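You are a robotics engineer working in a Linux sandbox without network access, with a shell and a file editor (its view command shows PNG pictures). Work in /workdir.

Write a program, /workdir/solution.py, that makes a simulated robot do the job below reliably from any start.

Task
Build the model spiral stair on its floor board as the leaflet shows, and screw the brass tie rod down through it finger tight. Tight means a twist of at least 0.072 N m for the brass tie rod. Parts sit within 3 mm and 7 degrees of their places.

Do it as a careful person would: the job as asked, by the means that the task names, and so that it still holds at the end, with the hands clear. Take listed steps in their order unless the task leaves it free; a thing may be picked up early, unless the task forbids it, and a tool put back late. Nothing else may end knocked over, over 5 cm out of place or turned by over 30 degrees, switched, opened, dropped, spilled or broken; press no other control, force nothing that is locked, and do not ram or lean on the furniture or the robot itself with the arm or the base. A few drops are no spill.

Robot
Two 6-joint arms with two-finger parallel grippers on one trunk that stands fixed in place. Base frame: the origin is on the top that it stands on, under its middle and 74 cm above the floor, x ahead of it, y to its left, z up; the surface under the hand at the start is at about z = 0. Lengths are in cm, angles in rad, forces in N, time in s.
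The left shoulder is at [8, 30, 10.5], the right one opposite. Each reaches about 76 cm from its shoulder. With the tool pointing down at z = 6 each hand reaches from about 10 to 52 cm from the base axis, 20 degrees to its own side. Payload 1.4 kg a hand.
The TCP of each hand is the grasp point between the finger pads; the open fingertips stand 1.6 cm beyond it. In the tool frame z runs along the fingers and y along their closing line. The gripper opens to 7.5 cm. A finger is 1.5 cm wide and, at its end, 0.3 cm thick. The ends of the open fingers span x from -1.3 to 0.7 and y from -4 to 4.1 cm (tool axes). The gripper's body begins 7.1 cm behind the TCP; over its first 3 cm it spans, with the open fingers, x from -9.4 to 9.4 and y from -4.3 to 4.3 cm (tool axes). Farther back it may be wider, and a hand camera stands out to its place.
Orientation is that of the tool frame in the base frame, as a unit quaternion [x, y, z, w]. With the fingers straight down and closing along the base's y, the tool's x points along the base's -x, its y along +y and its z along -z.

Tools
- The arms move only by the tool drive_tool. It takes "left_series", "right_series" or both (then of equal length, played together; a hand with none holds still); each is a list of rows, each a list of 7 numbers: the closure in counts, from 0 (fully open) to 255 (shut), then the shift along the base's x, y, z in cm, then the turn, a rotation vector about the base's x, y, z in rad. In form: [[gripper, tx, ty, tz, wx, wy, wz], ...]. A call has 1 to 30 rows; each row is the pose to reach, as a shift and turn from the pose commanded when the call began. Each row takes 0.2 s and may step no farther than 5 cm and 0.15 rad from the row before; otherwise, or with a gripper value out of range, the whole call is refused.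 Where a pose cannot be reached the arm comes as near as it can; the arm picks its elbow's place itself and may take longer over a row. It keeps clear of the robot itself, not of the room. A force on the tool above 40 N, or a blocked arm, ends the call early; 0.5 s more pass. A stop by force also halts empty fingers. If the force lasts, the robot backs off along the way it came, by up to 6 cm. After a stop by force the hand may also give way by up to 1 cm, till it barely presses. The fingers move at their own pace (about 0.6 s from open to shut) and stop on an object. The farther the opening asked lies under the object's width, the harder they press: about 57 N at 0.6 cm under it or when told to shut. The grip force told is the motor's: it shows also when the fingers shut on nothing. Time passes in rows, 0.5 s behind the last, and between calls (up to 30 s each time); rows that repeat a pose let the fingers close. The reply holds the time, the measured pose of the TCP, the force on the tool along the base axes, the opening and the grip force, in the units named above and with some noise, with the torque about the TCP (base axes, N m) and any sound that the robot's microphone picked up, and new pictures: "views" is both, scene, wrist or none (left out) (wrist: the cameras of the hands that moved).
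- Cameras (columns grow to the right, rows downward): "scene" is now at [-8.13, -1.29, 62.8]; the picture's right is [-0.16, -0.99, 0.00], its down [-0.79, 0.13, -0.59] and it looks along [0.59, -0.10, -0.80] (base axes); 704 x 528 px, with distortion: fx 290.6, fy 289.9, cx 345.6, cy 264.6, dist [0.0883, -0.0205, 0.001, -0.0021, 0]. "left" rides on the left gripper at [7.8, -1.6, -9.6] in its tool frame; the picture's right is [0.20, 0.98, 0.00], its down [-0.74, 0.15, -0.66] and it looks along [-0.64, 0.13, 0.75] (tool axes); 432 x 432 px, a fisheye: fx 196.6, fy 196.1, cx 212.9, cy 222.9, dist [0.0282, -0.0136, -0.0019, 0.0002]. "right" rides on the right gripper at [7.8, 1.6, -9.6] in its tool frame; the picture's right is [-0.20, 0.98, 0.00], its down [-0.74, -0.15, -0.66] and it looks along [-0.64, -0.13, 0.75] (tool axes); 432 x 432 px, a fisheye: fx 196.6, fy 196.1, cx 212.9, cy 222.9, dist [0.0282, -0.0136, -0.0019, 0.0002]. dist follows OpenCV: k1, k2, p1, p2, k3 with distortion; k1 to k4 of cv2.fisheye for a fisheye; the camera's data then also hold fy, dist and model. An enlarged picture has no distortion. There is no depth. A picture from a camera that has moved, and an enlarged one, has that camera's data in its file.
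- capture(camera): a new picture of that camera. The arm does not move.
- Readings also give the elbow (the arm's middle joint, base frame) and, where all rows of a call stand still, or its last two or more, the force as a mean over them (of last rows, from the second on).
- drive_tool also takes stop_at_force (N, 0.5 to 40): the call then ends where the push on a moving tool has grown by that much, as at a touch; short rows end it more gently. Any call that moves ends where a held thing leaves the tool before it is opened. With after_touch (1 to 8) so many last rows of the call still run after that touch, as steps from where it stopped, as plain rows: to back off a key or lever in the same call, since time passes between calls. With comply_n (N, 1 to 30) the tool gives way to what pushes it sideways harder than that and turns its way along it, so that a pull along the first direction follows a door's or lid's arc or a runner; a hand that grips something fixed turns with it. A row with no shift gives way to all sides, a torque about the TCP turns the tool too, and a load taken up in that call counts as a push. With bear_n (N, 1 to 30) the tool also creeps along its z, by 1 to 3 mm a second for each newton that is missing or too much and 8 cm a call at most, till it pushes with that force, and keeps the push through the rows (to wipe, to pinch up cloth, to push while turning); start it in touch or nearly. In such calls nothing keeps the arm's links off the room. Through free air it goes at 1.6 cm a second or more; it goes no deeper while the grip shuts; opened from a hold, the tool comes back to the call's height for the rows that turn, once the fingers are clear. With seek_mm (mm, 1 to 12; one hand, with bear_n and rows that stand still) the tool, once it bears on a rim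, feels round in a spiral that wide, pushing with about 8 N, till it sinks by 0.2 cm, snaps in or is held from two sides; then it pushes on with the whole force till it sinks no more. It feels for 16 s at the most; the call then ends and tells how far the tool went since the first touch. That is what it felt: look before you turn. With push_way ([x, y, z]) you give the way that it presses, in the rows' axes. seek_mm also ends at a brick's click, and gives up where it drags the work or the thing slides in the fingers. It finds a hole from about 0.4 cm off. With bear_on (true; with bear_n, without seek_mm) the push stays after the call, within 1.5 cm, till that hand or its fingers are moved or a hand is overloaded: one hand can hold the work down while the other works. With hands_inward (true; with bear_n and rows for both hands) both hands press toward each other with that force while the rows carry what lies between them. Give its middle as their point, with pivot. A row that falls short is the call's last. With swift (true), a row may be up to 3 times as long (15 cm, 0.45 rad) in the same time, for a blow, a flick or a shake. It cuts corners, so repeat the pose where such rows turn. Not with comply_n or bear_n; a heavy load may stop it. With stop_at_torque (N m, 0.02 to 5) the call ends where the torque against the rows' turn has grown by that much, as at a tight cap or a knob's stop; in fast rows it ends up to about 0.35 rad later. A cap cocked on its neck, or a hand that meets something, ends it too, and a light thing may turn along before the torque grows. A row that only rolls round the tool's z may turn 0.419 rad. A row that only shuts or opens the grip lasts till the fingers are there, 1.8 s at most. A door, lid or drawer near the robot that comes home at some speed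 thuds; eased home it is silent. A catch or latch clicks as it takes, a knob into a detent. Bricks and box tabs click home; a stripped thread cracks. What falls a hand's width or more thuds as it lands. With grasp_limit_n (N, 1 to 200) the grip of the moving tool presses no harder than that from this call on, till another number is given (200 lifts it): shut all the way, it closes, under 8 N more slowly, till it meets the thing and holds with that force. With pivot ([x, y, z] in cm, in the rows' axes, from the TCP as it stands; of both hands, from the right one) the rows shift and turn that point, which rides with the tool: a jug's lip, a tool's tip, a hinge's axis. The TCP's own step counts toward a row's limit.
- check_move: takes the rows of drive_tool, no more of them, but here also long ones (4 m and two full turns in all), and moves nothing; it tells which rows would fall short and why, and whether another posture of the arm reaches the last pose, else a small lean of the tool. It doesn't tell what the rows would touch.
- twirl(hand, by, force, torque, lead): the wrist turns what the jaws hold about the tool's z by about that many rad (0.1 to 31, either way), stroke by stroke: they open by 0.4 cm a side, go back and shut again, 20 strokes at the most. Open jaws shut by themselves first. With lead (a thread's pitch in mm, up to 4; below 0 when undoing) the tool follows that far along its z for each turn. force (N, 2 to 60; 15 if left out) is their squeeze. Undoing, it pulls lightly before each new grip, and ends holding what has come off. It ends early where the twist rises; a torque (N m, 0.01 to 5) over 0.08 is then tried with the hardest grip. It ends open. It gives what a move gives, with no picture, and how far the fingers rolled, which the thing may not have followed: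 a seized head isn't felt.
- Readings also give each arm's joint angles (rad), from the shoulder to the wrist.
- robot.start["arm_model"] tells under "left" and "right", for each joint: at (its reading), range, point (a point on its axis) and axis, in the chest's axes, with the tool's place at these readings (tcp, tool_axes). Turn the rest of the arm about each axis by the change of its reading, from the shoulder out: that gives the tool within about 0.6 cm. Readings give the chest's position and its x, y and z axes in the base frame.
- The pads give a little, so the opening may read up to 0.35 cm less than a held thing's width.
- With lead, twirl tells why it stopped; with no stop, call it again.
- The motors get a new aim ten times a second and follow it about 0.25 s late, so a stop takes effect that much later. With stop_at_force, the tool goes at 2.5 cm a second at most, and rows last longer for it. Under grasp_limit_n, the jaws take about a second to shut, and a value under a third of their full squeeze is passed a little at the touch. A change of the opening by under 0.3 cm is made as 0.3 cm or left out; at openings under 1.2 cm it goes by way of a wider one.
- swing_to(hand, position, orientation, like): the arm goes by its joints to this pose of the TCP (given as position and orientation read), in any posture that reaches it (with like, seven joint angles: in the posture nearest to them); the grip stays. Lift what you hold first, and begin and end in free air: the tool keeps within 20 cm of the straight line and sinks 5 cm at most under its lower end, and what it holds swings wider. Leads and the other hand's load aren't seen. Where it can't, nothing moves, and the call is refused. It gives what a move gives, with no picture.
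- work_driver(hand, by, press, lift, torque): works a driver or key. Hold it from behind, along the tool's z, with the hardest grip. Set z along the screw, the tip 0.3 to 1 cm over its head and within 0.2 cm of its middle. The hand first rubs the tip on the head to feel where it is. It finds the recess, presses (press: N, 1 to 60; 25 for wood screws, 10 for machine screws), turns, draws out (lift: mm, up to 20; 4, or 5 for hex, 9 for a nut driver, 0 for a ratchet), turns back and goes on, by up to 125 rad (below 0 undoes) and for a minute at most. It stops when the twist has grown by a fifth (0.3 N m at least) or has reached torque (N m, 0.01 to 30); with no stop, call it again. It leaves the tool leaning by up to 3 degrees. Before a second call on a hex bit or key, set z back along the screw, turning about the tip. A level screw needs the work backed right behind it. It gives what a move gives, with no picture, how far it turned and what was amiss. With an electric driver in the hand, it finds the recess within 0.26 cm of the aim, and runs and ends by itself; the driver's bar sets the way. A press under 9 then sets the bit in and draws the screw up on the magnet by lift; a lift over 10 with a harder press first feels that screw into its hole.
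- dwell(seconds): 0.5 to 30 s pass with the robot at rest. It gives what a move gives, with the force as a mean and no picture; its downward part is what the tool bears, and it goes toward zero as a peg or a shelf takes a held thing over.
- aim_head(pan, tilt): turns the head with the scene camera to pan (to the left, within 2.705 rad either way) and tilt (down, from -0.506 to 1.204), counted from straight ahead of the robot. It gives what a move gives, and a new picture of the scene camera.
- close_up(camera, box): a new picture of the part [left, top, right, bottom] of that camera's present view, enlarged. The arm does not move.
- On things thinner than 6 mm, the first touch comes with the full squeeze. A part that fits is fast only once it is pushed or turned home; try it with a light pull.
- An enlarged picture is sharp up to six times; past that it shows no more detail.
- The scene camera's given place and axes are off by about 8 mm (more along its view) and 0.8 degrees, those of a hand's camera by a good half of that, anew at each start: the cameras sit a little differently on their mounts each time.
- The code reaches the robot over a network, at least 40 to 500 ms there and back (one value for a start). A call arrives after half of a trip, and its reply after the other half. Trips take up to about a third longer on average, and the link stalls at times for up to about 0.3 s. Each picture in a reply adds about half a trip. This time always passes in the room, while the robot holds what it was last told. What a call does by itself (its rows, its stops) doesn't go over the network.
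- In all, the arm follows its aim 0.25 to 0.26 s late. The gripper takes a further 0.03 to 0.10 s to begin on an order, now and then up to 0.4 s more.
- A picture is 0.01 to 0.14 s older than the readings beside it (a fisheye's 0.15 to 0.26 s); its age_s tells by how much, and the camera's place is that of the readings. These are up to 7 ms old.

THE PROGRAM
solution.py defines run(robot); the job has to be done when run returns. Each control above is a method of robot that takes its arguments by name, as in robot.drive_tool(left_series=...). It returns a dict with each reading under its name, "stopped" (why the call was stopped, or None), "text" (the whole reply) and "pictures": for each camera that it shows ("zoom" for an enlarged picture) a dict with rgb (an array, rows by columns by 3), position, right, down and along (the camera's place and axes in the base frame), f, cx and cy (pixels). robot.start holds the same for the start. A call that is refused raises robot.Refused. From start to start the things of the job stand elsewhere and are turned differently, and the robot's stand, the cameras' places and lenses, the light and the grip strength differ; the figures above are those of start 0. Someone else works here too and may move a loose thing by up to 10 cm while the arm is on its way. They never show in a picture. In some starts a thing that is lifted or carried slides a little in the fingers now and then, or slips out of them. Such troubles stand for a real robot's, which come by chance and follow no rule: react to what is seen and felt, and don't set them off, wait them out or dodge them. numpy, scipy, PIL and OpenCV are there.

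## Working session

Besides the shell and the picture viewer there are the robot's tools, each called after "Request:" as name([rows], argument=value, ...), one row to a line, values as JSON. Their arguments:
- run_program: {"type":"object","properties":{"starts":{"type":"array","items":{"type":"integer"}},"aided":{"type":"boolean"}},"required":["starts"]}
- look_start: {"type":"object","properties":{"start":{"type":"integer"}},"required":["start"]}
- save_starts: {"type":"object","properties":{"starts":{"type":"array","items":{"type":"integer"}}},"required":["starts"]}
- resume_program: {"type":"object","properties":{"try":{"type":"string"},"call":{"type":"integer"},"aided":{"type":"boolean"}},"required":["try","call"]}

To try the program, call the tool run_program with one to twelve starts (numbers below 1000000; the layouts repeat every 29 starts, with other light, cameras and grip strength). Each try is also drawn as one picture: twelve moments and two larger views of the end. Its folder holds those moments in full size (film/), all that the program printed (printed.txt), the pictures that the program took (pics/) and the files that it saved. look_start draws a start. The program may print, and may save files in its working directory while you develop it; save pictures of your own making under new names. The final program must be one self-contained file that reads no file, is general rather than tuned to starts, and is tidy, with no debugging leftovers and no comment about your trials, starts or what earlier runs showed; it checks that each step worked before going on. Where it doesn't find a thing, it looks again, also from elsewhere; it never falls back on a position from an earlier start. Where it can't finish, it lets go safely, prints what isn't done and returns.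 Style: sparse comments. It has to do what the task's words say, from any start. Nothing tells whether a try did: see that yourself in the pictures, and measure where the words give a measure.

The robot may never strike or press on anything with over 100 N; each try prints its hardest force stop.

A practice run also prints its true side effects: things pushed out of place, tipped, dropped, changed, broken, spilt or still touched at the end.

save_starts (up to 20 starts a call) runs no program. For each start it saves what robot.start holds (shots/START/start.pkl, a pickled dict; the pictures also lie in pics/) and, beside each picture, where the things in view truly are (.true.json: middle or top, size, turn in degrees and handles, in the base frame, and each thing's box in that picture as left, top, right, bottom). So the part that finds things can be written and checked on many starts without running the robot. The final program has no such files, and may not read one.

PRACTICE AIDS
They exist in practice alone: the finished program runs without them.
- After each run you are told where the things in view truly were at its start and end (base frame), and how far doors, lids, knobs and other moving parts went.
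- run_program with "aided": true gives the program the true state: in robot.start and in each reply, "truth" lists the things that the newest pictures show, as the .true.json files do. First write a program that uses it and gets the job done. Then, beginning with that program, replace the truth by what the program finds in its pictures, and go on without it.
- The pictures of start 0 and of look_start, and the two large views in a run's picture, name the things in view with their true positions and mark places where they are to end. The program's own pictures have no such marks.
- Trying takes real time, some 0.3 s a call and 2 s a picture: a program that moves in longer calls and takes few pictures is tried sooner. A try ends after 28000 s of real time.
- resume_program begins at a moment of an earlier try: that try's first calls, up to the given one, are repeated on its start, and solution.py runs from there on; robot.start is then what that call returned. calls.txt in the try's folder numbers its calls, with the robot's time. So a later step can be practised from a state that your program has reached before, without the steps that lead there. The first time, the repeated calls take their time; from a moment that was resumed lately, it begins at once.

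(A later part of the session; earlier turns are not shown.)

```bash
cd /workdir; cat src/e_plan.py src/f_1world.py
```

```text
# ---------------------------------------------------------------- keeping clear

@functools.lru_cache(None)
def hand_shape(side, gap):
    """Six-sided blocks that hold the fingers, the gripper and its camera: their planes and their corners."""
    g, cam = gap / 2, 1.7 if side == 'right' else -1.7
    fingers = np.vstack([block([-0.7, 0.45], [-g - 0.25, g + 0.25], [1.6]), block([-6.5, 0.45], [-g - 2.4, g + 2.4], [-4.8])])
    pieces = [fingers, block([-8.5, 0.7], [-g - 2.5, g + 2.5], [-7, -4.6]), block([-9.4, 0.9], [-4.5, 4.5], [-10.1, -6.3]),
              block([-9, -1], [-4, 4], [-17, -10]), block([-1, 7], [cam / 2 - 1.3, cam / 2 + 1.3], [-14.5, -10]),
              block([6.4, 10], [cam - 1.7, cam + 1.7], [-12, -8.4])]
    solids = [Solid(points, HAND) for points in pieces]
    return np.vstack([s.normals for s in solids]), np.hstack([s.offsets for s in solids]), np.vstack(pieces)


def hand_distance(points, shape):
    outside = np.maximum(points @ shape[0].T - shape[1], 0)
    return np.sqrt(np.square(outside).reshape(len(points), len(shape[1]) // 6, 6).sum(2).min(1))


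def strung(a, b, radius):
    n = int(np.linalg.norm(np.subtract(b, a)) / (0.6 * radius)) + 2
    return np.c_[np.linspace(a, b, n), np.full(n, radius)]


class Room:
    """Obstacles as balls, over the table and in front of the leaning leaflets."""
    CLUTTER, RAILS, LEAFLET_SLOPE = 2.5, 6.5, 0.5

    def __init__(self, balls, back):
        self.balls, self.back = balls, back

    def clearance(self, arm, qs, gap, load=None, low=False):
        """Least distance at each row of joint angles; with low, fingers and load may go down to the table."""
        T, joints = arm.links(np.atleast_2d(qs))
        R, p = T[:, :3, :3], T[:, :3, 3]
        shape = hand_shape(arm.side, round(gap, 1))
        corners = shape[2]
        if load is not None:
            corners = np.vstack([load[:, :3], corners])
        outer = corners @ R.transpose(0, 2, 1) + p[:, None]
        room = np.minimum(outer[:, -32 if low else 0:, 2].min(1) - (self.CLUTTER if low else self.RAILS),
                          (self.back + self.LEAFLET_SLOPE * outer[..., 2] - outer[..., 0]).min(1))

        span = np.linalg.norm(corners - [0, 0, -6], axis=1).max() + 4
        i, j = np.nonzero(cdist(p - 6 * R[:, :, 2], self.balls[:, :3]) - self.balls[:, 3] < span)
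        local = np.einsum('nk,nkl->nl', self.balls[j, :3] - p[i], R[i])
        distance = hand_distance(local, shape)
        if load is not None and len(local):
            distance = np.minimum(distance, cdist(local, load[:, :3]).min(1) - load[0, 3])
        np.minimum.at(room, i, distance - self.balls[j, 3])

        along = np.linspace(0, 1, 6)[:, None, None]
        upper = joints[:, 0] + along * (joints[:, 1] - joints[:, 0])
        own = np.einsum('snk,nkl->snl', upper - p, R).reshape(-1, 3)
        room = np.minimum(room, hand_distance(own, shape).reshape(6, -1).min(0) - 4.0)
        fore = np.vstack([joints[:, k] + along * (joints[:, k + 1] - joints[:, k]) for k in (1, 2)])
        tall = self.balls[self.balls[:, 2] + self.balls[:, 3] > fore[..., 2].min() - 10]
        if len(tall):
            room = np.minimum(room, (cdist(fore.reshape(-1, 3), tall[:, :3]) - tall[:, 3]).min(1).reshape(12, -1).min(0) - 4.2)
        return np.minimum(room, 4.0)

    def route(self, arm, goal, gap, load=None):
        """Corners of a free path through joint space, or None."""
        start = arm.joints
        rng = np.random.default_rng(1)
        ends = np.array([start, goal])
        at_ends = self.clearance(arm, ends, gap, load)

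        def apart(A, B):
            return (cdist(arm.chain.fk(A)[:, :3, 3], arm.chain.fk(B)[:, :3, 3]) + 12 * cdist(A, B, 'chebyshev'))

        def free(qs, margin):
            need = np.minimum(margin, (at_ends - 0.3 + 0.12 * apart(qs, ends)).min(1))
            return self.clearance(arm, qs, gap, load) >= need

        for margin, count in ((2.5, 0), (2.5, 250), (2.0, 600), (1.2, 900)):
            share = np.clip(rng.uniform(-0.5, 1.5, (count, 1)), 0, 1)
            T = arm.chain.fk(start + share * (goal - start))
            spread = rng.choice([3, 6, 12], count)[:, None]
            T[:, :3, 3] += np.c_[rng.normal(size=(count, 2)) * spread, rng.uniform(0, 14, count)]
            out = rz(np.arctan2(T[:, 1, 3] - arm.chain.base[1], T[:, 0, 3] - arm.chain.base[0]))
            T[:, :3, :3] = (out @ about(1, -rng.uniform(0, 0.5, count)) @ rz(rng.normal(size=count) * 0.3)
                            @ out.transpose(0, 2, 1) @ T[:, :3, :3])
            vias = arm.chain.ik(T)
            vias = vias[arm.chain.spare(vias) > 0.06]
            nodes = np.vstack([ends, vias[free(vias, margin + 0.3)][:200] if len(vias) else vias])
            cost = apart(nodes, nodes) + 8
            checked = set()
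            for _ in range(350):
                lengths, before = dijkstra(cost, indices=1, return_predecessors=True)
                if np.isinf(lengths[0]):
                    break
                way = [0]
                while way[-1] != 1:
                    way.append(before[way[-1]])
                for a, b in zip(way, way[1:]):
                    if (a, b) not in checked:
                        if not free(np.linspace(nodes[a], nodes[b], 2 + int(cost[a, b] / 2)), margin).all():
                            cost[a, b] = cost[b, a] = np.inf
                            break
                        checked.add((a, b))
                else:
                    return nodes[way[1:]]
        return None


# ---------------------------------------------------------------- grasps of a hub

class Grasps:
    """All ways to take a part by its hub: tool poses in the part's frame, each with a cost of its own."""

    def __init__(self, kind):
        yaw, tilt = (a.ravel() for a in np.meshgrid(np.radians(np.arange(0, 360, 12)), np.linspace(-0.14, 0.7, 7)))
        middle, half = np.mean(kind.fan), np.ptp(kind.fan) / 2
        over_plate = np.abs(np.abs(wrap(yaw - middle)) - np.pi / 2) < half + 0.55
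        R = tool_axes(yaw, tilt)
        corner = np.c_[-0.4 * np.cos(yaw), -0.4 * np.sin(yaw), np.where(over_plate, 0.6, 0.35)]
        T = np.array([pose(r, c - r @ [0.4, 0, 1.6]) for r, c in zip(R, corner)])
        railing = kind.balls[kind.balls[:, 2] > 0.8]
        railing = railing[np.hypot(railing[:, 0], railing[:, 1]) > 4, :3]
        room = np.array([min(hand_distance(apply(inv(raised(t, h)), railing), hand_shape(side, OPEN)).min()
                             for h in (0, 1.5, 3) for side in ('left', 'right')) for t in T])
        hidden = np.clip(np.abs(wrap(yaw + np.pi - middle + 0.25)) - 1.7, 0, 2)
        cost = 3 * np.abs(tilt - 0.42) + 6 * np.clip(0.27 - tilt, 0, 1) + 0.6 * over_plate + 0.9 * hidden + 1 / np.clip(room, 0.1, 2.5)
        self.poses, self.cost = T[room > 0.7], cost[room > 0.7]


GRASPS = {kind: Grasps(kind) for kind in (TREAD, LANDING)}


def effort(arm, room, stages, grasps):
    """How awkward each grasp is while its part goes through these poses; infinite where it can't be done."""
    qs = arm.solve(np.array(stages)[:, None] @ grasps)
    spare = arm.chain.spare(qs).min(0)
    clear = np.zeros(len(grasps))
    ok = spare > 0.07
    for q in arm.barred:
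        ok &= np.abs(qs[0] - q).max(1) > 0.3
    if ok.any():
        clear[ok] = room.clearance(arm, qs[:, ok].reshape(-1, 6), OPEN, low=True).reshape(len(stages), -1).min(0)
    reach = np.linalg.norm(stages[0][:2, 3] - arm.chain.base[:2])
    cost = 0.25 / np.clip(spare, 0.01, 0.4) + 2 / np.clip(clear, 0.01, 3) + (max(reach - 34, 0) / 9) ** 2
    return np.where(ok & (clear > 0.2), cost, np.inf)
# ---------------------------------------------------------------- what stands where

class Thing:
    def __init__(self, kind, T, quality=0.0):
        self.kind, self.T, self.quality = kind, T, quality
        self.failures = 0

    @property
    def body(self):
        return self.kind.solids, self.T

    @property
    def balls(self):
        return carried(self.T, self.kind.balls)

    def distance(self, other):
        return np.linalg.norm(self.T[:2, 3] - other.T[:2, 3])


class Hold:
    """A thing in a hand, with its pose L in the tool's frame."""

    def __init__(self, arm, thing, L):
        self.arm, self.thing, self.kind, self.L = arm, thing, thing.kind, L
        self.failures = 0


def upright(T, z=0.0):
    return pose(rz(heading(T)), [T[0, 3], T[1, 3], z])


def detect(kinds, view, hiding, low, high, most=7, solids=None):
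    """Things of these kinds that the view shows between two corners of the table, the surest first."""
    maps, found = evidence(view, hiding), []
    for kind in kinds:
        for score, T in search(kind.pattern, view, maps, low, high, most=most):
            if score > 0.4:
                T, share, agree = fit(solids or kind.solids, T, [view], hiding, 1.0 if kind is BOARD else 0.5,
                                      sigma=(1, 1, 0.5, 0.03, 0.03, 0.2))
                DBG.say('   detect', kind.name, score, show(T), share, agree, level=2)  #D
                if share > 0.6 and agree > 30 and share + score > 1.25:
                    found.append(Thing(kind, T, share + score))
    found.sort(key=lambda f: -f.quality)
    return [f for i, f in enumerate(found) if all(f.distance(g) > 2.2 for g in found[:i])]


def kind_at(level):
    return TREAD if level < TREADS else LANDING


def fit_rod(L, views, others, reach, **options):
    """Fits the rod from several places along its own axis, where its long edges give no hold."""
    fits = []
    for slide in np.linspace(-reach, reach, 1 + 2 * int(reach / 0.25)) if reach >= 0.25 else [0]:
        T = fit(ROD.solids, L @ pose(None, slide * UP), views, others, min(reach, 0.6), **options)[0]
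        fits.append(fit(ROD.solids, T, views, others, 0.15, **options))
    return max(fits, key=lambda f: f[2])


class World:
    """The board, the stack on it (in the board's frame), the loose parts and the rod."""
    LOW, HIGH = np.array([0, -50]), np.array([54, 52])
    CELLS = np.array([[x, y, 0.5] for x in range(4, 54, 2) for y in range(-48, 52, 2)])

    def __init__(self, link):
        self.link = link
        self.arms = [Arm(link, side) for side in ('left', 'right')]
        self.board = self.rod = self.stand = self.leaflet = self.held = self.whole = None
        self.stack, self.parts = [], []
        self.back = 44.0
        self.unseen = np.ones(len(self.CELLS))
        self.scene_fix = np.eye(4)

    def stacked(self, levels=None):
        """The parts on the board; with levels, as they will stand when there are so many."""
        poses = self.stack if levels is None else [seat(k) for k in range(levels)]
        return [Thing(kind_at(k), self.board.T @ T) for k, T in enumerate(poses)]

    def stair_model(self):
        return BOARD.solids + [s for k, T in enumerate(self.stack) for s in placed(kind_at(k).solids, T)]

    def fixed(self, levels=None):
        return [t for t in (self.board, self.rod, self.stand) if t] + (self.stacked(levels) if self.board else [])

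    def things(self, skip=None):
        return [t for t in self.fixed() + self.parts if t is not skip]

    def missing(self, kind):
        return (TREADS if kind is TREAD else 1) - sum(t.kind is kind for t in self.things() + [self.held] if t)

    def load(self, arm):
        if self.held and self.held.arm is arm:
            return carried(self.held.L, self.held.kind.balls)
        return None

    def room(self, arm, things, alone=False):
        balls = [t.balls for t in things + [self.leaflet] if t]
        balls += [strung([0, 0, 3], [0, 0, 55], 3.3), np.c_[ring(3, 1.5, 10), np.full(10, 2)]]
        for other in self.arms:
            balls.append(strung(other.chain.base + UP, other.chain.base + 9 * UP, 4.5))
            balls += [strung(other.chain.base + [x, -8.5, 0], other.chain.base + [x, 8.5, 0], 1.9) for x in (-2, 2)]
            if other is not arm and not alone:
                T, joints = other.links(other.joints)
                line = np.vstack([joints, apply(T, [[-4.4, 0, -7], [0, 0, -1]])])
                balls += [strung(a, b, 5.0) for a, b in zip(line, line[1:])]
                balls.append(strung(*apply(T, [[0, 0, -12], [8, 0, -10]]), 3))
        self.back = max([self.back] + [max(t.balls[:, 0].max() + 0.8, t.T[0, 3] + 5) for t in self.things()])
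        return Room(np.vstack(balls), self.back)

    def arm_bodies(self):
        bodies = []
        for arm in self.arms:
            T, joints = arm.links(arm.joints)
            line = np.vstack([arm.chain.base, joints, apply(T, [[-4.4, 0, -9]])])
            bodies += [([Solid(tube(a, b, 4.2), HAND) for a, b in zip(line, line[1:])], np.eye(4)), (arm.body()[0], T)]
        if self.held:
            bodies.append((self.held.kind.solids, self.held.arm.tool @ self.held.L))
        return bodies

    def scene(self, points=None):
        """A picture of the scene camera; with points, an enlarged one that takes them in."""
        box = None
        if points is not None:
            uv, size = self.whole.project(points), np.array([self.whole.w, self.whole.h])
            half = size * np.clip((np.ptp(uv, axis=0) / size).max(), 1 / 6, 1) / 2
            middle = np.clip((uv.min(0) + uv.max(0)) / 2, half, size - half)
            box = np.r_[middle - half, middle + half]
        return self.link.picture('scene', box).moved(self.scene_fix)

    def pick_out(self, kind, hiding, solids=None):
        """One large thing anywhere on the table, from the scene camera."""
        for score, guess in search(kind.pattern, self.whole, evidence(self.whole, hiding), self.LOW, self.HIGH, cell=0.4, most=3):
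            close = self.scene(apply(guess, block([-11, 11], [-11, 11], [0, 14])))
            for found in detect([kind], close, hiding, guess[:2, 3] - 3, guess[:2, 3] + 3, 1, solids):
                DBG.say(kind.name, show(found.T), found.quality)  #D
                DBG.draw('find', [close], [(solids or kind.solids, found.T)])  #D
                return found.T
        return None

    def find_board(self):
        self.whole = self.scene()
        T = self.pick_out(BOARD, self.arm_bodies(), self.stair_model())
        if T is None and self.stack:
            T = self.pick_out(BOARD, self.arm_bodies())
        if T is not None:
            self.board = Thing(BOARD, upright(T))
            self.scene_fix, self.whole = raised(self.scene_fix, -T[2, 3]), self.whole.moved(pose(None, -T[2, 3] * UP))
        return T is not None

    def find_stack(self):
        """Looks how many parts stand on the board, from the one that was to come next downwards."""
        hiding, known = self.arm_bodies(), self.stack
        for level in range(min(len(known), TREADS), -1, -1):
            self.stack = known[:level]
            solids, place = kind_at(level).solids, self.board.T @ (known + [seat(level)])[level]
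            view = self.scene(apply(place, block([-7, 7], [-7, 7], [-2, 6])))
            others = hiding + [(self.stair_model(), self.board.T)]
            T, share, agree = fit(solids, place, [view], others, 0.4, sigma=(1, 1, 1e-3, 0.003, 0.003, 0.1))
            miss = between(self.board.T @ seat(level), T)
            DBG.say('stack level', level, miss * U, share, agree)  #D
            DBG.draw('level', [view], [(solids, T)], others)  #D
            if share > 0.6 and agree > 60 and np.linalg.norm(miss[:3]) < 0.3 and np.abs(miss[3:]).max() < 0.11:
                self.stack.append(seat(level) @ pose(rz(miss[5])))
                break

    def find_rod(self):
        self.rod = None
        hiding = self.arm_bodies() + [(self.stair_model(), self.board.T)]
        if len(self.stack) > TREADS:
            view = self.scene(apply(self.board.T, block([-3, 3], [-3, 3], [TOP - 3, TOP + 5])))
            T, share, agree = fit_rod(raised(self.board.T, ROD_REST + 0.5), [view], hiding, 1.2, sigma=(0.01, 0.01, 1, 1e-3, 1e-3, 1e-3))
            DBG.say('rod in column', show(T), share, agree)  #D
            DBG.draw('column', [view], [(ROD.solids, T)], hiding)  #D
            if share > 0.5 and agree > 30:
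                self.rod = Thing(ROD, pose(None, self.board.T[:3, 3] + T[2, 3] * UP))
                return
        T = self.pick_out(RACK, hiding)
        if T is not None:
            self.rod, self.stand = Thing(ROD, upright(T, ROD_FOOT)), Thing(STAND, upright(T))

    @property
    def threaded(self):
        return self.rod is not None and self.rod.distance(self.board) < 2 and len(self.stack) > TREADS

    def find_leaflet(self):
        maps = evidence(self.whole, self.arm_bodies() + [self.board.body])
        score, T = search(LEAFLET.pattern, self.whole, maps, (self.board.T[0, 3] + 9, -40), (66, 40), cell=0.5, turns=180, most=1)[0]
        DBG.say('leaflet', score, show(T))  #D
        if score > 0.5 and abs(heading(T)) < 0.6:
            self.leaflet, self.back = Thing(LEAFLET, T), max(self.back, T[0, 3] - 0.5)

    def find_parts(self):
        """Forgets the loose parts and finds them anew in enlarged pictures of the scene camera."""
        hiding = self.arm_bodies() + [t.body for t in self.fixed()]
        kinds = [TREAD, LANDING] if len(self.stack) < TREADS else [LANDING]
        found = []
        xs, ys = np.linspace(self.LOW[0], self.HIGH[0], 3), np.linspace(self.LOW[1], self.HIGH[1], 4)
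        for (x0, x1), (y0, y1) in itertools.product(zip(xs, xs[1:]), zip(ys, ys[1:])):
            view = self.scene(block([x0 - 3, x1 + 3], [y0 - 3, y1 + 3], [0, 7]))
            found += detect(kinds, view, hiding, (x0 - 1, y0 - 1), (x1 + 1, y1 + 1))
        self.parts = []
        for f in sorted(found, key=lambda f: -f.quality):
            if all(f.distance(p) > 2.2 for p in self.parts) and self.missing(f.kind) > 0:
                self.parts.append(Thing(f.kind, upright(f.T), f.quality))
        self.unseen = np.exp(-np.square(np.linalg.norm(self.CELLS - self.board.T[:3, 3], axis=1) / 30))
        self.unseen *= np.abs(apply(inv(self.board.T), self.CELLS)).max(1) > 9.5
        self.unseen *= 1 - 0.97 * self.shown(self.whole, hiding, self.CELLS)

    @staticmethod
    def shown(view, hiding, cells):
        """How well, from 0 to 1, the view would show a part at each of these places."""
        points = (cells[:, None] + np.vstack([np.zeros(3), ring(2.5, 0, 5)])).reshape(-1, 3)
        rays = points - view.eye
        free = view.inside(view.project(points), 6) & (rays @ view.T[:3, 2] > 0)
        free[free] = cast(hiding, view.eye, unit(rays[free]))[0] > np.linalg.norm(rays[free], axis=1) - 0.3
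        sharp = np.clip((40 - np.linalg.norm(cells - view.eye, axis=1)) / 12, 0, 1) if view.fisheye else 1
        return free.reshape(len(cells), -1).mean(1) ** 3 * sharp

    def glance(self, arm, centre, span=14, target=None):
        """Looks at the table with a hand camera; corrects the arm by the parts known, and the parts by the picture."""
        local = arm.look()
        tool = arm.tool
        hiding = [(arm.body()[0], tool)] + [t.body for t in self.fixed()]
        found = detect([TREAD, LANDING], local.moved(tool), hiding, centre - span, centre + span)
        pairs = [(p, f, p.T[:2, 3] - f.T[:2, 3]) for f in found for p in self.parts
                 if f.kind is p.kind and abs(wrap(heading(f.T) - heading(p.T))) < 0.15 and f.distance(p) < 2.2]
        if pairs:
            p, f, _ = max(pairs, key=lambda a: sum(np.linalg.norm(a[2] - b[2]) < 1.2 for b in pairs)
                          + 0.5 * (a[0] is target) - 0.01 * np.linalg.norm(a[1].T[:3, 3] - tool[:3, 3]))
            DBG.say('glance innovation', between(f.T, p.T) * U, len(found), len(pairs))  #D
            arm.anchor(inv(tool) @ f.T, p.T)
        view, seen = local.moved(arm.tool), []
        for f in found:
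            T = arm.tool @ inv(tool) @ f.T
            T[:3, 3] = view.eye + (T[:3, 3] - view.eye) * view.eye[2] / (view.eye[2] - T[2, 3])
            f.T = upright(T)
            same = [p for p in self.parts if p not in seen and p.distance(f) < 2.5]
            if not same and self.missing(f.kind) <= 0:
                same = [p for p in self.parts if p not in seen and p.kind is f.kind and p.distance(f) < 14
                        and all(p.distance(g) > 2.5 for g in found)]
            if same:
                part = min(same, key=f.distance)
                sure = f.quality > 1.5 and (part.distance(f) > 3 or np.linalg.norm(f.T[:3, 3] - view.eye) < 24)
                if (sure or part is target) and (part.kind is f.kind or f.quality > part.quality):
                    if part.distance(f) > 0.8:  #D
                        DBG.say('part moved', show(part.T), show(f.T))  #D
                    part.kind, part.T = f.kind, f.T
                    seen.append(part)
            elif self.missing(f.kind) > 0 and f.quality > 1.4:
                DBG.say('new part', f.kind.name, show(f.T), f.quality)  #D
                self.parts.append(f)
                seen.append(f)
        DBG.draw('glance', [view], [p.body for p in seen], [(arm.body()[0], arm.tool)])  #D
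        near = np.abs(self.CELLS[:, :2] - centre).max(1) < span
        self.unseen[near] *= 1 - 0.9 * self.shown(view, hiding, self.CELLS[near])
        return seen
```

```bash
cd /workdir; cat src/f_2moves.py src/f_3stack.py
```

```text
# ---------------------------------------------------------------- getting about and looking round

class Mover:
    def __init__(self, robot):
        self.link = Link(robot)
        self.world = World(self.link)
        self.arms = self.world.arms
        self.rng = np.random.default_rng(0)

    @staticmethod
    def parked(arm):
        out = np.sign(arm.chain.base[1]) * 0.95
        return arm.chain.ik(pose(tool_axes(out, 0.45), arm.chain.base + polar(29, out, 25)))

    def wake(self):
        """Calibrates the hand cameras and takes the arms up and out of the scene camera's way."""
        for arm in self.arms:
            arm.calibrate()
            x, y, z = arm.tool[:3, 3]
            corners = [arm.solve(pose(tool_axes(0, tilt), [x, y, height])) for tilt, height in ((0.2, z + 6), (0.5, 25))]
            arm.follow(arm.path([arm.joints] + corners + [self.parked(arm)], 3.5))
        self.link.call('aim_head', pan=0, tilt=1.0)

    def go(self, arm, q):
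        world = self.world
        route = world.room(arm, world.things()).route(arm, q, arm.gap, world.load(arm)) if arm.chain.spare(q) > 0 else None
        if route is None:
            raise Halted('there is no free way')
        DBG.say('route', arm.side, len(route), arm.links(route)[0][:, :3, 3].round(0).tolist())  #D
        arm.travel(route)

    def park(self, arm):
        if np.abs(arm.joints - self.parked(arm)).max() > 0.1:
            self.go(arm, self.parked(arm))

    def move(self, arm, goal):
        for other in self.arms:
            if other is not arm:
                self.park(other)
        self.go(arm, arm.solve(goal))

    def back_off(self, arm):
        """Draws a hand out from among things, upwards or, if empty, also backwards."""
        room, load = self.world.room(arm, self.world.things()), self.world.load(arm)
        for _ in range(4):
            goals = [raised(arm.tool, 2.5)] + [arm.tool @ pose(None, -2.5 * UP)] * (load is None)
            goals = [T for T in goals if arm.chain.spare(arm.solve(T)) > 0.01]
            clear = room.clearance(arm, arm.solve(np.array([arm.tool] + goals)), arm.gap, load)
            if clear[0] > 2 or not goals:
                return
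            arm.line(goals[clear[1:].argmax()], 1.2)

    def vantages(self, arm, cells, hiding):
        """Safe poses of the tool, each with how much of the cells its camera would show."""
        n = 900
        out = self.rng.uniform(-1.5, 1.5, n) - np.sign(arm.chain.base[1]) * 0.4
        T = np.tile(np.eye(4), (n, 1, 1))
        T[:, :3, :3] = tool_axes(out + self.rng.uniform(-0.9, 0.9, n), self.rng.uniform(0.05, 0.55, n))
        T[:, :3, 3] = arm.chain.base + np.c_[unit(np.c_[np.cos(out), np.sin(out)]) * self.rng.uniform(18, 48, (n, 1)),
                                             self.rng.uniform(13, 25, n)]
        T = T[(arm.chain.spare(arm.solve(T)) > 0.12) & (cdist(T[:, :3, 3], cells).min(1) < 30)]
        if len(T):
            T = T[self.world.room(arm, self.world.things(), alone=True).clearance(arm, arm.solve(T), OPEN) >= 4]
        return [(self.world.shown(arm.camera.moved(t), hiding + [(arm.body()[0], t)], cells), t) for t in T]

    def explore(self, kinds):
        """Looks with the hands where the scene camera can't, while parts of these kinds are missing."""
        world = self.world
        for _ in range(6):
            if all(world.missing(kind) <= 0 for kind in kinds):
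                return
            weight = world.unseen * (cdist(world.CELLS, np.vstack([t.balls for t in world.things()])[:, :3]).min(1) > 1.5)
            cells = world.CELLS[self.rng.choice(len(weight), 50, p=weight ** 2 / np.square(weight).sum())]
            shown, T, arm = max(((shown, T, arm) for arm in self.arms
                                 for shown, T in self.vantages(arm, cells, [t.body for t in world.fixed()])),
                                key=lambda v: v[0].sum())
            DBG.say('explore', arm.side, shown.sum(), shown @ cells / shown.sum())  #D
            self.acquaint(arm)
            self.move(arm, T)
            world.glance(arm, shown @ cells[:, :2] / shown.sum(), 20)

    def acquaint(self, arm):
        """Has an arm look at the board once, to bring its camera and the scene camera into agreement."""
        world = self.world
        if arm.at_stair is None:
            cells = apply(world.board.T, np.vstack([ring(5.5, FLOOR_Z, 4, np.pi / 4), [[0, 0, PEDESTAL_Z]]]))
            views = self.vantages(arm, cells, [t.body for t in (world.rod, world.stand) if t])
            self.move(arm, max(views, key=lambda v: v[0].sum() - 0.03 * np.linalg.norm(v[1][:3, 3] - cells[-1]))[1])
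            self.seek_stair(arm, arm.look(), [arm.body()], 5)

    def seek_stair(self, arm, view, hiding, doubt=2.0):
        """Finds the board near its place; within doubt the arm is corrected, beyond it the board has been moved."""
        world, tool = self.world, arm.tool
        centre = world.board.T[:2, 3]
        found = detect([BOARD], view.moved(tool), [(s, tool @ T) for s, T in hiding], centre - 14, centre + 14, 2, world.stair_model())
        if not found:
            raise Halted('the board is not to be seen')
        B = inv(tool) @ found[0].T
        B, share, _ = fit(world.stair_model(), B, [view], hiding, 0.4)
        DBG.say('seek stair', between(tool @ B, world.board.T) * U, share)  #D
        DBG.draw('stair', [view], [(world.stair_model(), B)], hiding)  #D
        if found[0].distance(world.board) > doubt or abs(wrap(heading(tool @ B) - heading(world.board.T))) > 0.1:
            world.board.T = upright(tool @ B)
        arm.anchor(B, world.board.T)
        arm.at_stair = arm.lean, arm.offset

    def fit_stair(self, arm, views, others, reach):
        """The board's pose in the tool's frame, and the share of the stair's edges that agree with it."""
        stair, B = self.world.stair_model(), inv(arm.tool) @ self.world.board.T
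        if reach > 0.3:
            B, share, _ = fit(stair, B, views[:1], others, reach)
            if share < 0.55:
                self.seek_stair(arm, views[0], others)
                B = inv(arm.tool) @ self.world.board.T
        return fit(stair, B, views, others, 0.25)[:2]

    def survey(self):
        """Finds everything anew, with the arms out of the way."""
        world = self.world
        for arm in self.arms:
            self.park(arm)
        if not world.find_board():
            self.link.call('aim_head', pan=self.rng.uniform(-0.4, 0.4), tilt=self.rng.uniform(0.85, 1.15))
            raise Halted('the floor board is not to be seen')
        world.find_stack()
        if world.leaflet is None:
            world.find_leaflet()
        if not world.held or world.held.kind is not ROD:
            world.find_rod()
        world.parts = []
        if len(world.stack) <= TREADS:
            world.find_parts()
        DBG.say('parts', [(p.kind.name[0], *show(p.T)[[0, 1, 3]].round().tolist()) for p in world.parts])  #D
        if not world.held:
            self.explore([TREAD, LANDING])
# ---------------------------------------------------------------- stacking

HUB_BOX = block([-1.3, 2.5], [-1.3, 1.3], [0, RISE + SPIGOT])
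HOPELESS = 30.0


def approach(level):
    """A part's last poses over its seat, kept off the rail of the tread below."""
    return [pose(None, [0, 1.5, max(3.0, 9.5 - seat(level)[2, 3])]), pose(None, [0, 0.5, 1.9]), np.eye(4)]


class Stacker(Mover):
    def lifting(self, kind, T, things):
        """The effort of lifting a part from T, for each arm and grasp."""
        stages = [raised(T, h) for h in (0, 3, 8)]
        return np.array([effort(arm, self.world.room(arm, things, alone=True), stages, GRASPS[kind].poses) for arm in self.arms])

    def seating(self, level):
        world, grasps = self.world, GRASPS[kind_at(level)]
        stages = [world.board.T @ seat(level) @ T for T in approach(level)[::-1]]
        costs = []
        for arm in self.arms:
            room = world.room(arm, world.fixed(level), alone=True)
            local = apply(inv(stages[0]), room.balls[:, :3])
            room.balls = room.balls[(local[:, 2] + room.balls[:, 3] > 0) & (np.linalg.norm(local, axis=1) > 2)]
            costs.append(grasps.cost + effort(arm, room, stages, grasps.poses))
        return np.array(costs)

    def choose(self):
        """The next move as arm, part, grasp and the place on the table to take it to (None: to its seat)."""
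        world = self.world
        level, parts = len(world.stack), world.parts
        levels = range(level, TREADS + 1)
        seats = {k: self.seating(k) for k in levels}
        now = [self.lifting(p.kind, p.T, world.things(p)) + 3 * p.failures for p in parts]
        later = [{k: self.lifting(p.kind, p.T, world.fixed(k)) for k in (3, 6, 9) if k > level} for p in parts]
        cost = np.full((len(parts), len(levels)), 1e4)
        for (i, p), k in itertools.product(enumerate(parts), levels):
            if p.kind is kind_at(k):
                lift = now[i] if k == level else later[i][3 * math.ceil(k / 3)]
                cost[i, k - level] = min((lift + seats[k]).min(), HOPELESS * (1 + np.isinf(lift).all() * (1 + (k == level))))
        cost[:, 0] -= 200
        order = {level + k: i for i, k in zip(*linear_sum_assignment(cost))}
        DBG.say('plan', [(int(k), int(i), round(float(cost[i, k - level] + 200 * (k == level)), 1)) for k, i in sorted(order.items())])  #D
        for k, i in order.items():
            if cost[i, k - level] == 2 * HOPELESS and np.isfinite(now[i]).any():
                move = self.restage(parts[i], now[i], seats[k])
                if move:
                    return move
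        i = order.get(level)
        if i is None or parts[i].kind is not kind_at(level):
            raise Halted(f'no {kind_at(level).name} is to be seen')
        total = now[i] + seats[level]
        if total.min() < HOPELESS:
            a, g = np.unravel_index(total.argmin(), total.shape)
            return self.arms[a], parts[i], GRASPS[parts[i].kind].poses[g], None
        move = self.restage(parts[i], now[i], seats[level])
        if move is None:
            raise Halted(f'the {parts[i].kind.name} is out of reach')
        return move

    def restage(self, part, lift, seating):
        """A move to a bare place on the table from which the part can be seated."""
        world, kind = self.world, part.kind
        for arm in self.arms:
            self.park(arm)
        view = world.scene()
        bare = (np.ptp(view.rgb, axis=2) < 28) & (view.rgb.mean(2) > 110)
        others = [t for t in world.parts if t is not part] + world.fixed(TREADS)
        taken = np.vstack([t.balls for t in others])[:, :2]
        foot = kind.balls[kind.balls[:, 2] < 1, :3]
        foot = np.vstack([ring(2.5, 0, 8), 1.3 * foot, foot])
        best, spots = (np.inf, None), 0
        for x, y, turn in self.rng.uniform([10, -42, -np.pi], [world.back - 4, 42, np.pi], (3000, 3)):
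            T = pose(rz(turn), [x, y, 0])
            points = apply(T, foot)
            own = cdist(points[:, :2], part.balls[:, :2]).min(1) < 1.5
            if cdist(points[:, :2], taken).min() < 2 or not (own | (view.sample(view.project(points), bare * 1.0) > 0.9)).all():
                continue
            there = self.lifting(kind, T, others)
            first = lift + there + GRASPS[kind].cost
            cost = 0.5 * first.min() + min((there + seating).min(), 2 * HOPELESS + 0.2 * np.linalg.norm(T[:2, 3] - [26, 0]))
            if cost < best[0]:
                a, g = np.unravel_index(first.argmin(), first.shape)
                best = cost, (self.arms[a], part, GRASPS[kind].poses[g], T)
            spots += 1
            if spots > 150 and best[0] < HOPELESS or spots > 500:
                break
        DBG.say('restage', kind.name, show(part.T), best[0], best[1] and show(best[1][3]), spots)  #D
        return best[1]

    def pick(self, arm, part, grasp):
        """Lifts a part, unless it is no longer as it was planned for."""
        world, kind, planned = self.world, part.kind, part.T
        self.acquaint(arm)
        self.move(arm, raised(part.T, 8) @ grasp)
        if part not in world.glance(arm, part.T[:2, 3], target=part):
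            world.parts.remove(part)
            raise Halted(f'a {kind.name} is gone')
        stages = [raised(part.T, h) for h in (0, 3, 8)]
        if (part.kind is not kind or np.linalg.norm(between(planned, part.T) * [1, 1, 1, 8, 8, 8]) > 2
                or np.isinf(effort(arm, world.room(arm, world.things(part)), stages, grasp[None])[0])):
            return
        if not arm.allowed(raised(part.T, -0.2) @ grasp):
            arm.barred.append(arm.solve(part.T @ grasp))
            return
        arm.line(raised(part.T, 2.5) @ grasp)
        L = inv(arm.tool) @ part.T
        views = [arm.look(), arm.look(apply(L, HUB_BOX), 1.6)]
        others = [arm.body()] + [(t.kind.solids, inv(arm.tool) @ t.T) for t in world.things(part) if t.distance(part) < 22]
        L, share = self.track(kind, L, views, others, 0.6)
        DBG.say('near', between(arm.tool @ L, part.T) * U, share)  #D
        DBG.draw('near', views, [(kind.solids, L)], others)  #D
        if share < 0.6 or np.linalg.norm(between(arm.tool @ L, part.T)[:3]) > 1.2:
            part.failures += 1
            arm.line(raised(arm.tool, 5.5))
            return
        arm.anchor(L, part.T)
        arm.line(part.T @ grasp)
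        arm.settle(part.T @ grasp, near=(0.1, 0.1, 0.08), angle=0.03, rounds=3)
        L = inv(arm.tool) @ part.T
        arm.grip(0)
        DBG.say('gripped', arm.gap, arm.read('gripper_force'), between(grasp, inv(L)) * U)  #D
        if not 1.5 < arm.gap < 2.4:
            part.failures += 1
            raise Halted('the grasp missed')
        world.parts.remove(part)
        L[1, 3] = 0
        world.held = Hold(arm, part, L)
        arm.line(raised(arm.tool, 8))
        self.in_hand()

    def track(self, kind, L, views, others, reach):
        """Fits a part near a pose in the tool's frame; if that fits badly, from poses slid along the fingers, too."""
        best = L, 0.0
        for attempt in range(14):
            T = L
            if attempt:
                turn = rot([0, self.rng.normal() * 0.012 * attempt, 0])
                T = pose(turn, self.rng.normal(size=3) * [1, 0.2, 1] * 0.035 * attempt) @ L
            if attempt or reach > 0.3:
                T = fit(kind.solids, T, views[:1], others, max(reach, 0.6))[0]
            T, share, _ = fit(kind.solids, T, views, others, 0.2)
            best = max(best, (T, share), key=lambda b: b[1])
            if best[1] > 0.76 - 0.01 * attempt:
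                break
        return best

    def in_hand(self):
        hold = self.world.held
        arm, kind, L = hold.arm, hold.kind, hold.L
        views = [arm.look(), arm.look(apply(L, HUB_BOX), 1.4)]
        T, share = self.track(kind, L, views, [arm.body()], 0.4)
        DBG.say('in hand', between(L, T) * U, share, arm.gap)  #D
        DBG.draw('held', views, [(kind.solids, T)], [arm.body()])  #D
        DBG.keep('held', views, L=T, gap=arm.gap)  #D
        if share < 0.55 or arm.gap < 1.2:
            raise Halted(f'the {kind.name} is not in the fingers as it should be')
        hold.L = T
        return T

    def local_seat(self, B, views, others):
        """The next seat, from the topmost part rather than from the board as a whole."""
        world, level = self.world, len(self.world.stack)
        if level == 0:
            foot = fit(BOARD.solids[-4:], B, views, others + [(BOARD.solids[:-4], B)], 0.15, sigma=[0.05] * 3 + [1e-4] * 3)[0]
            return foot @ seat(0)
        below = [(BOARD.solids, B)] + [(TREAD.solids, B @ T) for T in world.stack[:-1]]
        top = inv(B) @ fit(TREAD.solids, B @ world.stack[-1], views, others + below, 0.15, sigma=(0.1, 0.1, 0.1, 0.003, 0.003, 0.05))[0]
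        twist = wrap(heading(top) - heading(seat(level - 1)))
        world.stack[-1] = seat(level - 1) @ pose(rz(twist))
        DBG.say('   top', show(inv(seat(level - 1)) @ top) * [10, 10, 10, 1, 1, 1])  #D
        return B @ pose(None, top[:3, 3] - seat(level - 1)[:3, 3]) @ seat(level) @ pose(rz(twist - np.clip(twist, -0.02, 0.02)))

    def sight(self, arm, kind, L, reach=0.25):
        """The held part and its seat, both in the tool's frame."""
        world, level = self.world, len(self.world.stack)
        stair = world.stair_model()
        B = inv(arm.tool) @ world.board.T
        below = apply(B @ seat(level), block([-1.2, 1.2], [-1.2, 1.2], [-1.3, 0]))
        views = [arm.look(), arm.look(np.vstack([apply(L, HUB_BOX), below]))]
        L, held = self.track(kind, L, views, [arm.body(), (stair, B)], 0.25)
        others = [arm.body(), (kind.solids, L)]
        B, share = self.fit_stair(arm, views, others, reach)
        S = self.local_seat(B, views, others)
        DBG.say('sight: part in seat', show(inv(S) @ L) * [10, 10, 10, 1, 1, 1], held, share, 'innov', between(arm.tool @ B, world.board.T) * U, 'F', arm.read('contact_force'))  #D
        DBG.draw('sight', views, [(kind.solids, L), (stair, B)], [arm.body()])  #D
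        DBG.keep('sight', views, L=L, B=B, gap=arm.gap, stack=list(world.stack))  #D
        if min(held, share) < 0.5:
            raise Halted(f'the {kind.name} or its seat is not to be seen')
        arm.anchor(B, world.board.T)
        if world.held:
            world.held.L = L
        return L, S

    def poise(self, L, target, aside):
        """Brings the held part to where lowering it leads onto the spigot, or that far aside of it."""
        arm, kind = self.world.held.arm, self.world.held.kind
        for _ in range(5):
            poised = nudge(raised(target, SPIGOT - 0.05), np.r_[aside, 0, 0, 0] - 0.35 * arm.dip(L)[1])
            if np.linalg.norm(between(arm.tool @ L, poised)[:3]) > 0.6:
                arm.line(raised(poised, 0.1) @ inv(L), 1.2)
            arm.settle(poised, L, (0.05, 0.05, 0.13))
            L, S = self.sight(arm, kind, L)
            target = arm.tool @ S
            miss = between(target, arm.tool @ L)
            miss += arm.dip(L)[1] * (miss[2] - SPIGOT + 0.05) - np.r_[aside, 0, 0, 0]
            if np.linalg.norm(miss[:2]) < 0.08 and np.abs(miss[3:]).max() < 0.035:
                break
        return L, target, np.linalg.norm(miss[:2]) < 0.2 and np.abs(miss[3:]).max() < 0.06

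    def descend(self, L, target):
        """Lowers the held part while it goes down and stays on its line."""
        arm = self.world.held.arm
        miss = between(target, arm.tool @ L)
        for _ in range(4):
            arm.lower(L, min(miss[2], 0.6))
            before, miss = miss, between(target, arm.tool @ L)
            if miss[2] < 0.1 or before[2] - miss[2] < 0.04 or np.linalg.norm(miss[:2]) > 0.3:
                return

    def place(self):
        world, level = self.world, len(self.world.stack)
        arm, kind, L = world.held.arm, world.held.kind, world.held.L
        over, beside, _ = approach(level)
        arm.lean, arm.offset = arm.at_stair
        self.move(arm, world.board.T @ seat(level) @ over @ inv(L))
        planned = world.board.T
        L, S = self.sight(arm, kind, L, 1.0)
        arm.at_stair = arm.lean, arm.offset
        if world.board.T is not planned:
            raise Halted('the board has been moved')
        target = arm.tool @ S
        arm.line(target @ beside @ inv(L), 1.2)
        # The camera judges depth less well than width, so further tries go along its line of sight.
        along = unit(arm.tool[:3, :3] @ (L[:3, 3] - arm.camera.eye) * [1, 1, 0])
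        for shift in (0, -0.07, 0.07, 0, -0.14, 0.14):
            L, target, ready = self.poise(L, target, shift * along)
            if not ready:
                continue
            self.descend(L, target)
            L, S = self.sight(arm, kind, L)
            target, height = arm.tool @ S, (inv(S) @ L)[2, 3]
            if height < 0.22:
                break
            arm.lower(L, height - SPIGOT - 0.3)
        else:
            raise Halted(f'the {kind.name} will not go onto its seat')
        arm.grip(OPEN)
        world.held = None
        L, S = self.sight(arm, kind, L)
        miss = between(np.eye(4), inv(S) @ L)
        twist = wrap(heading(inv(seat(level)) @ inv(world.board.T) @ arm.tool @ L))
        if np.linalg.norm(miss[:3]) > 0.25 or np.abs(miss[3:]).max() > 0.1:
            raise Halted(f'the {kind.name} does not sit')
        world.stack.append(seat(level) @ pose(rz(twist)))
        DBG.say('SEATED', level, np.degrees(twist))  #D
        arm.line(raised(arm.tool, 3))

    def set_down(self, T):
        world = self.world
        arm, part = world.held.arm, world.held.thing
        self.move(arm, raised(T, 8) @ inv(world.held.L))
        L = self.in_hand()
        arm.line(raised(T, 1.0) @ inv(L))
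        arm.line(raised(T, -0.2) @ inv(L), 0.4)
        arm.grip(OPEN)
        world.held = None
        part.T = T
        world.parts.append(part)
        arm.line(raised(arm.tool, 8))
        if part not in world.glance(arm, T[:2, 3], target=part):
            raise Halted(f'the {part.kind.name} does not stand where it was put')

    def step(self):
        arm, part, grasp, spot = self.choose()
        DBG.say('CHOSE', arm.side, part.kind.name, show(part.T), 'grasp yaw', np.degrees(math.atan2(-grasp[1, 0], -grasp[0, 0])), 'tilt', math.acos(-grasp[2, 2]), spot is not None and show(spot))  #D
        self.pick(arm, part, grasp)
        if self.world.held and spot is not None:
            self.set_down(spot)
```

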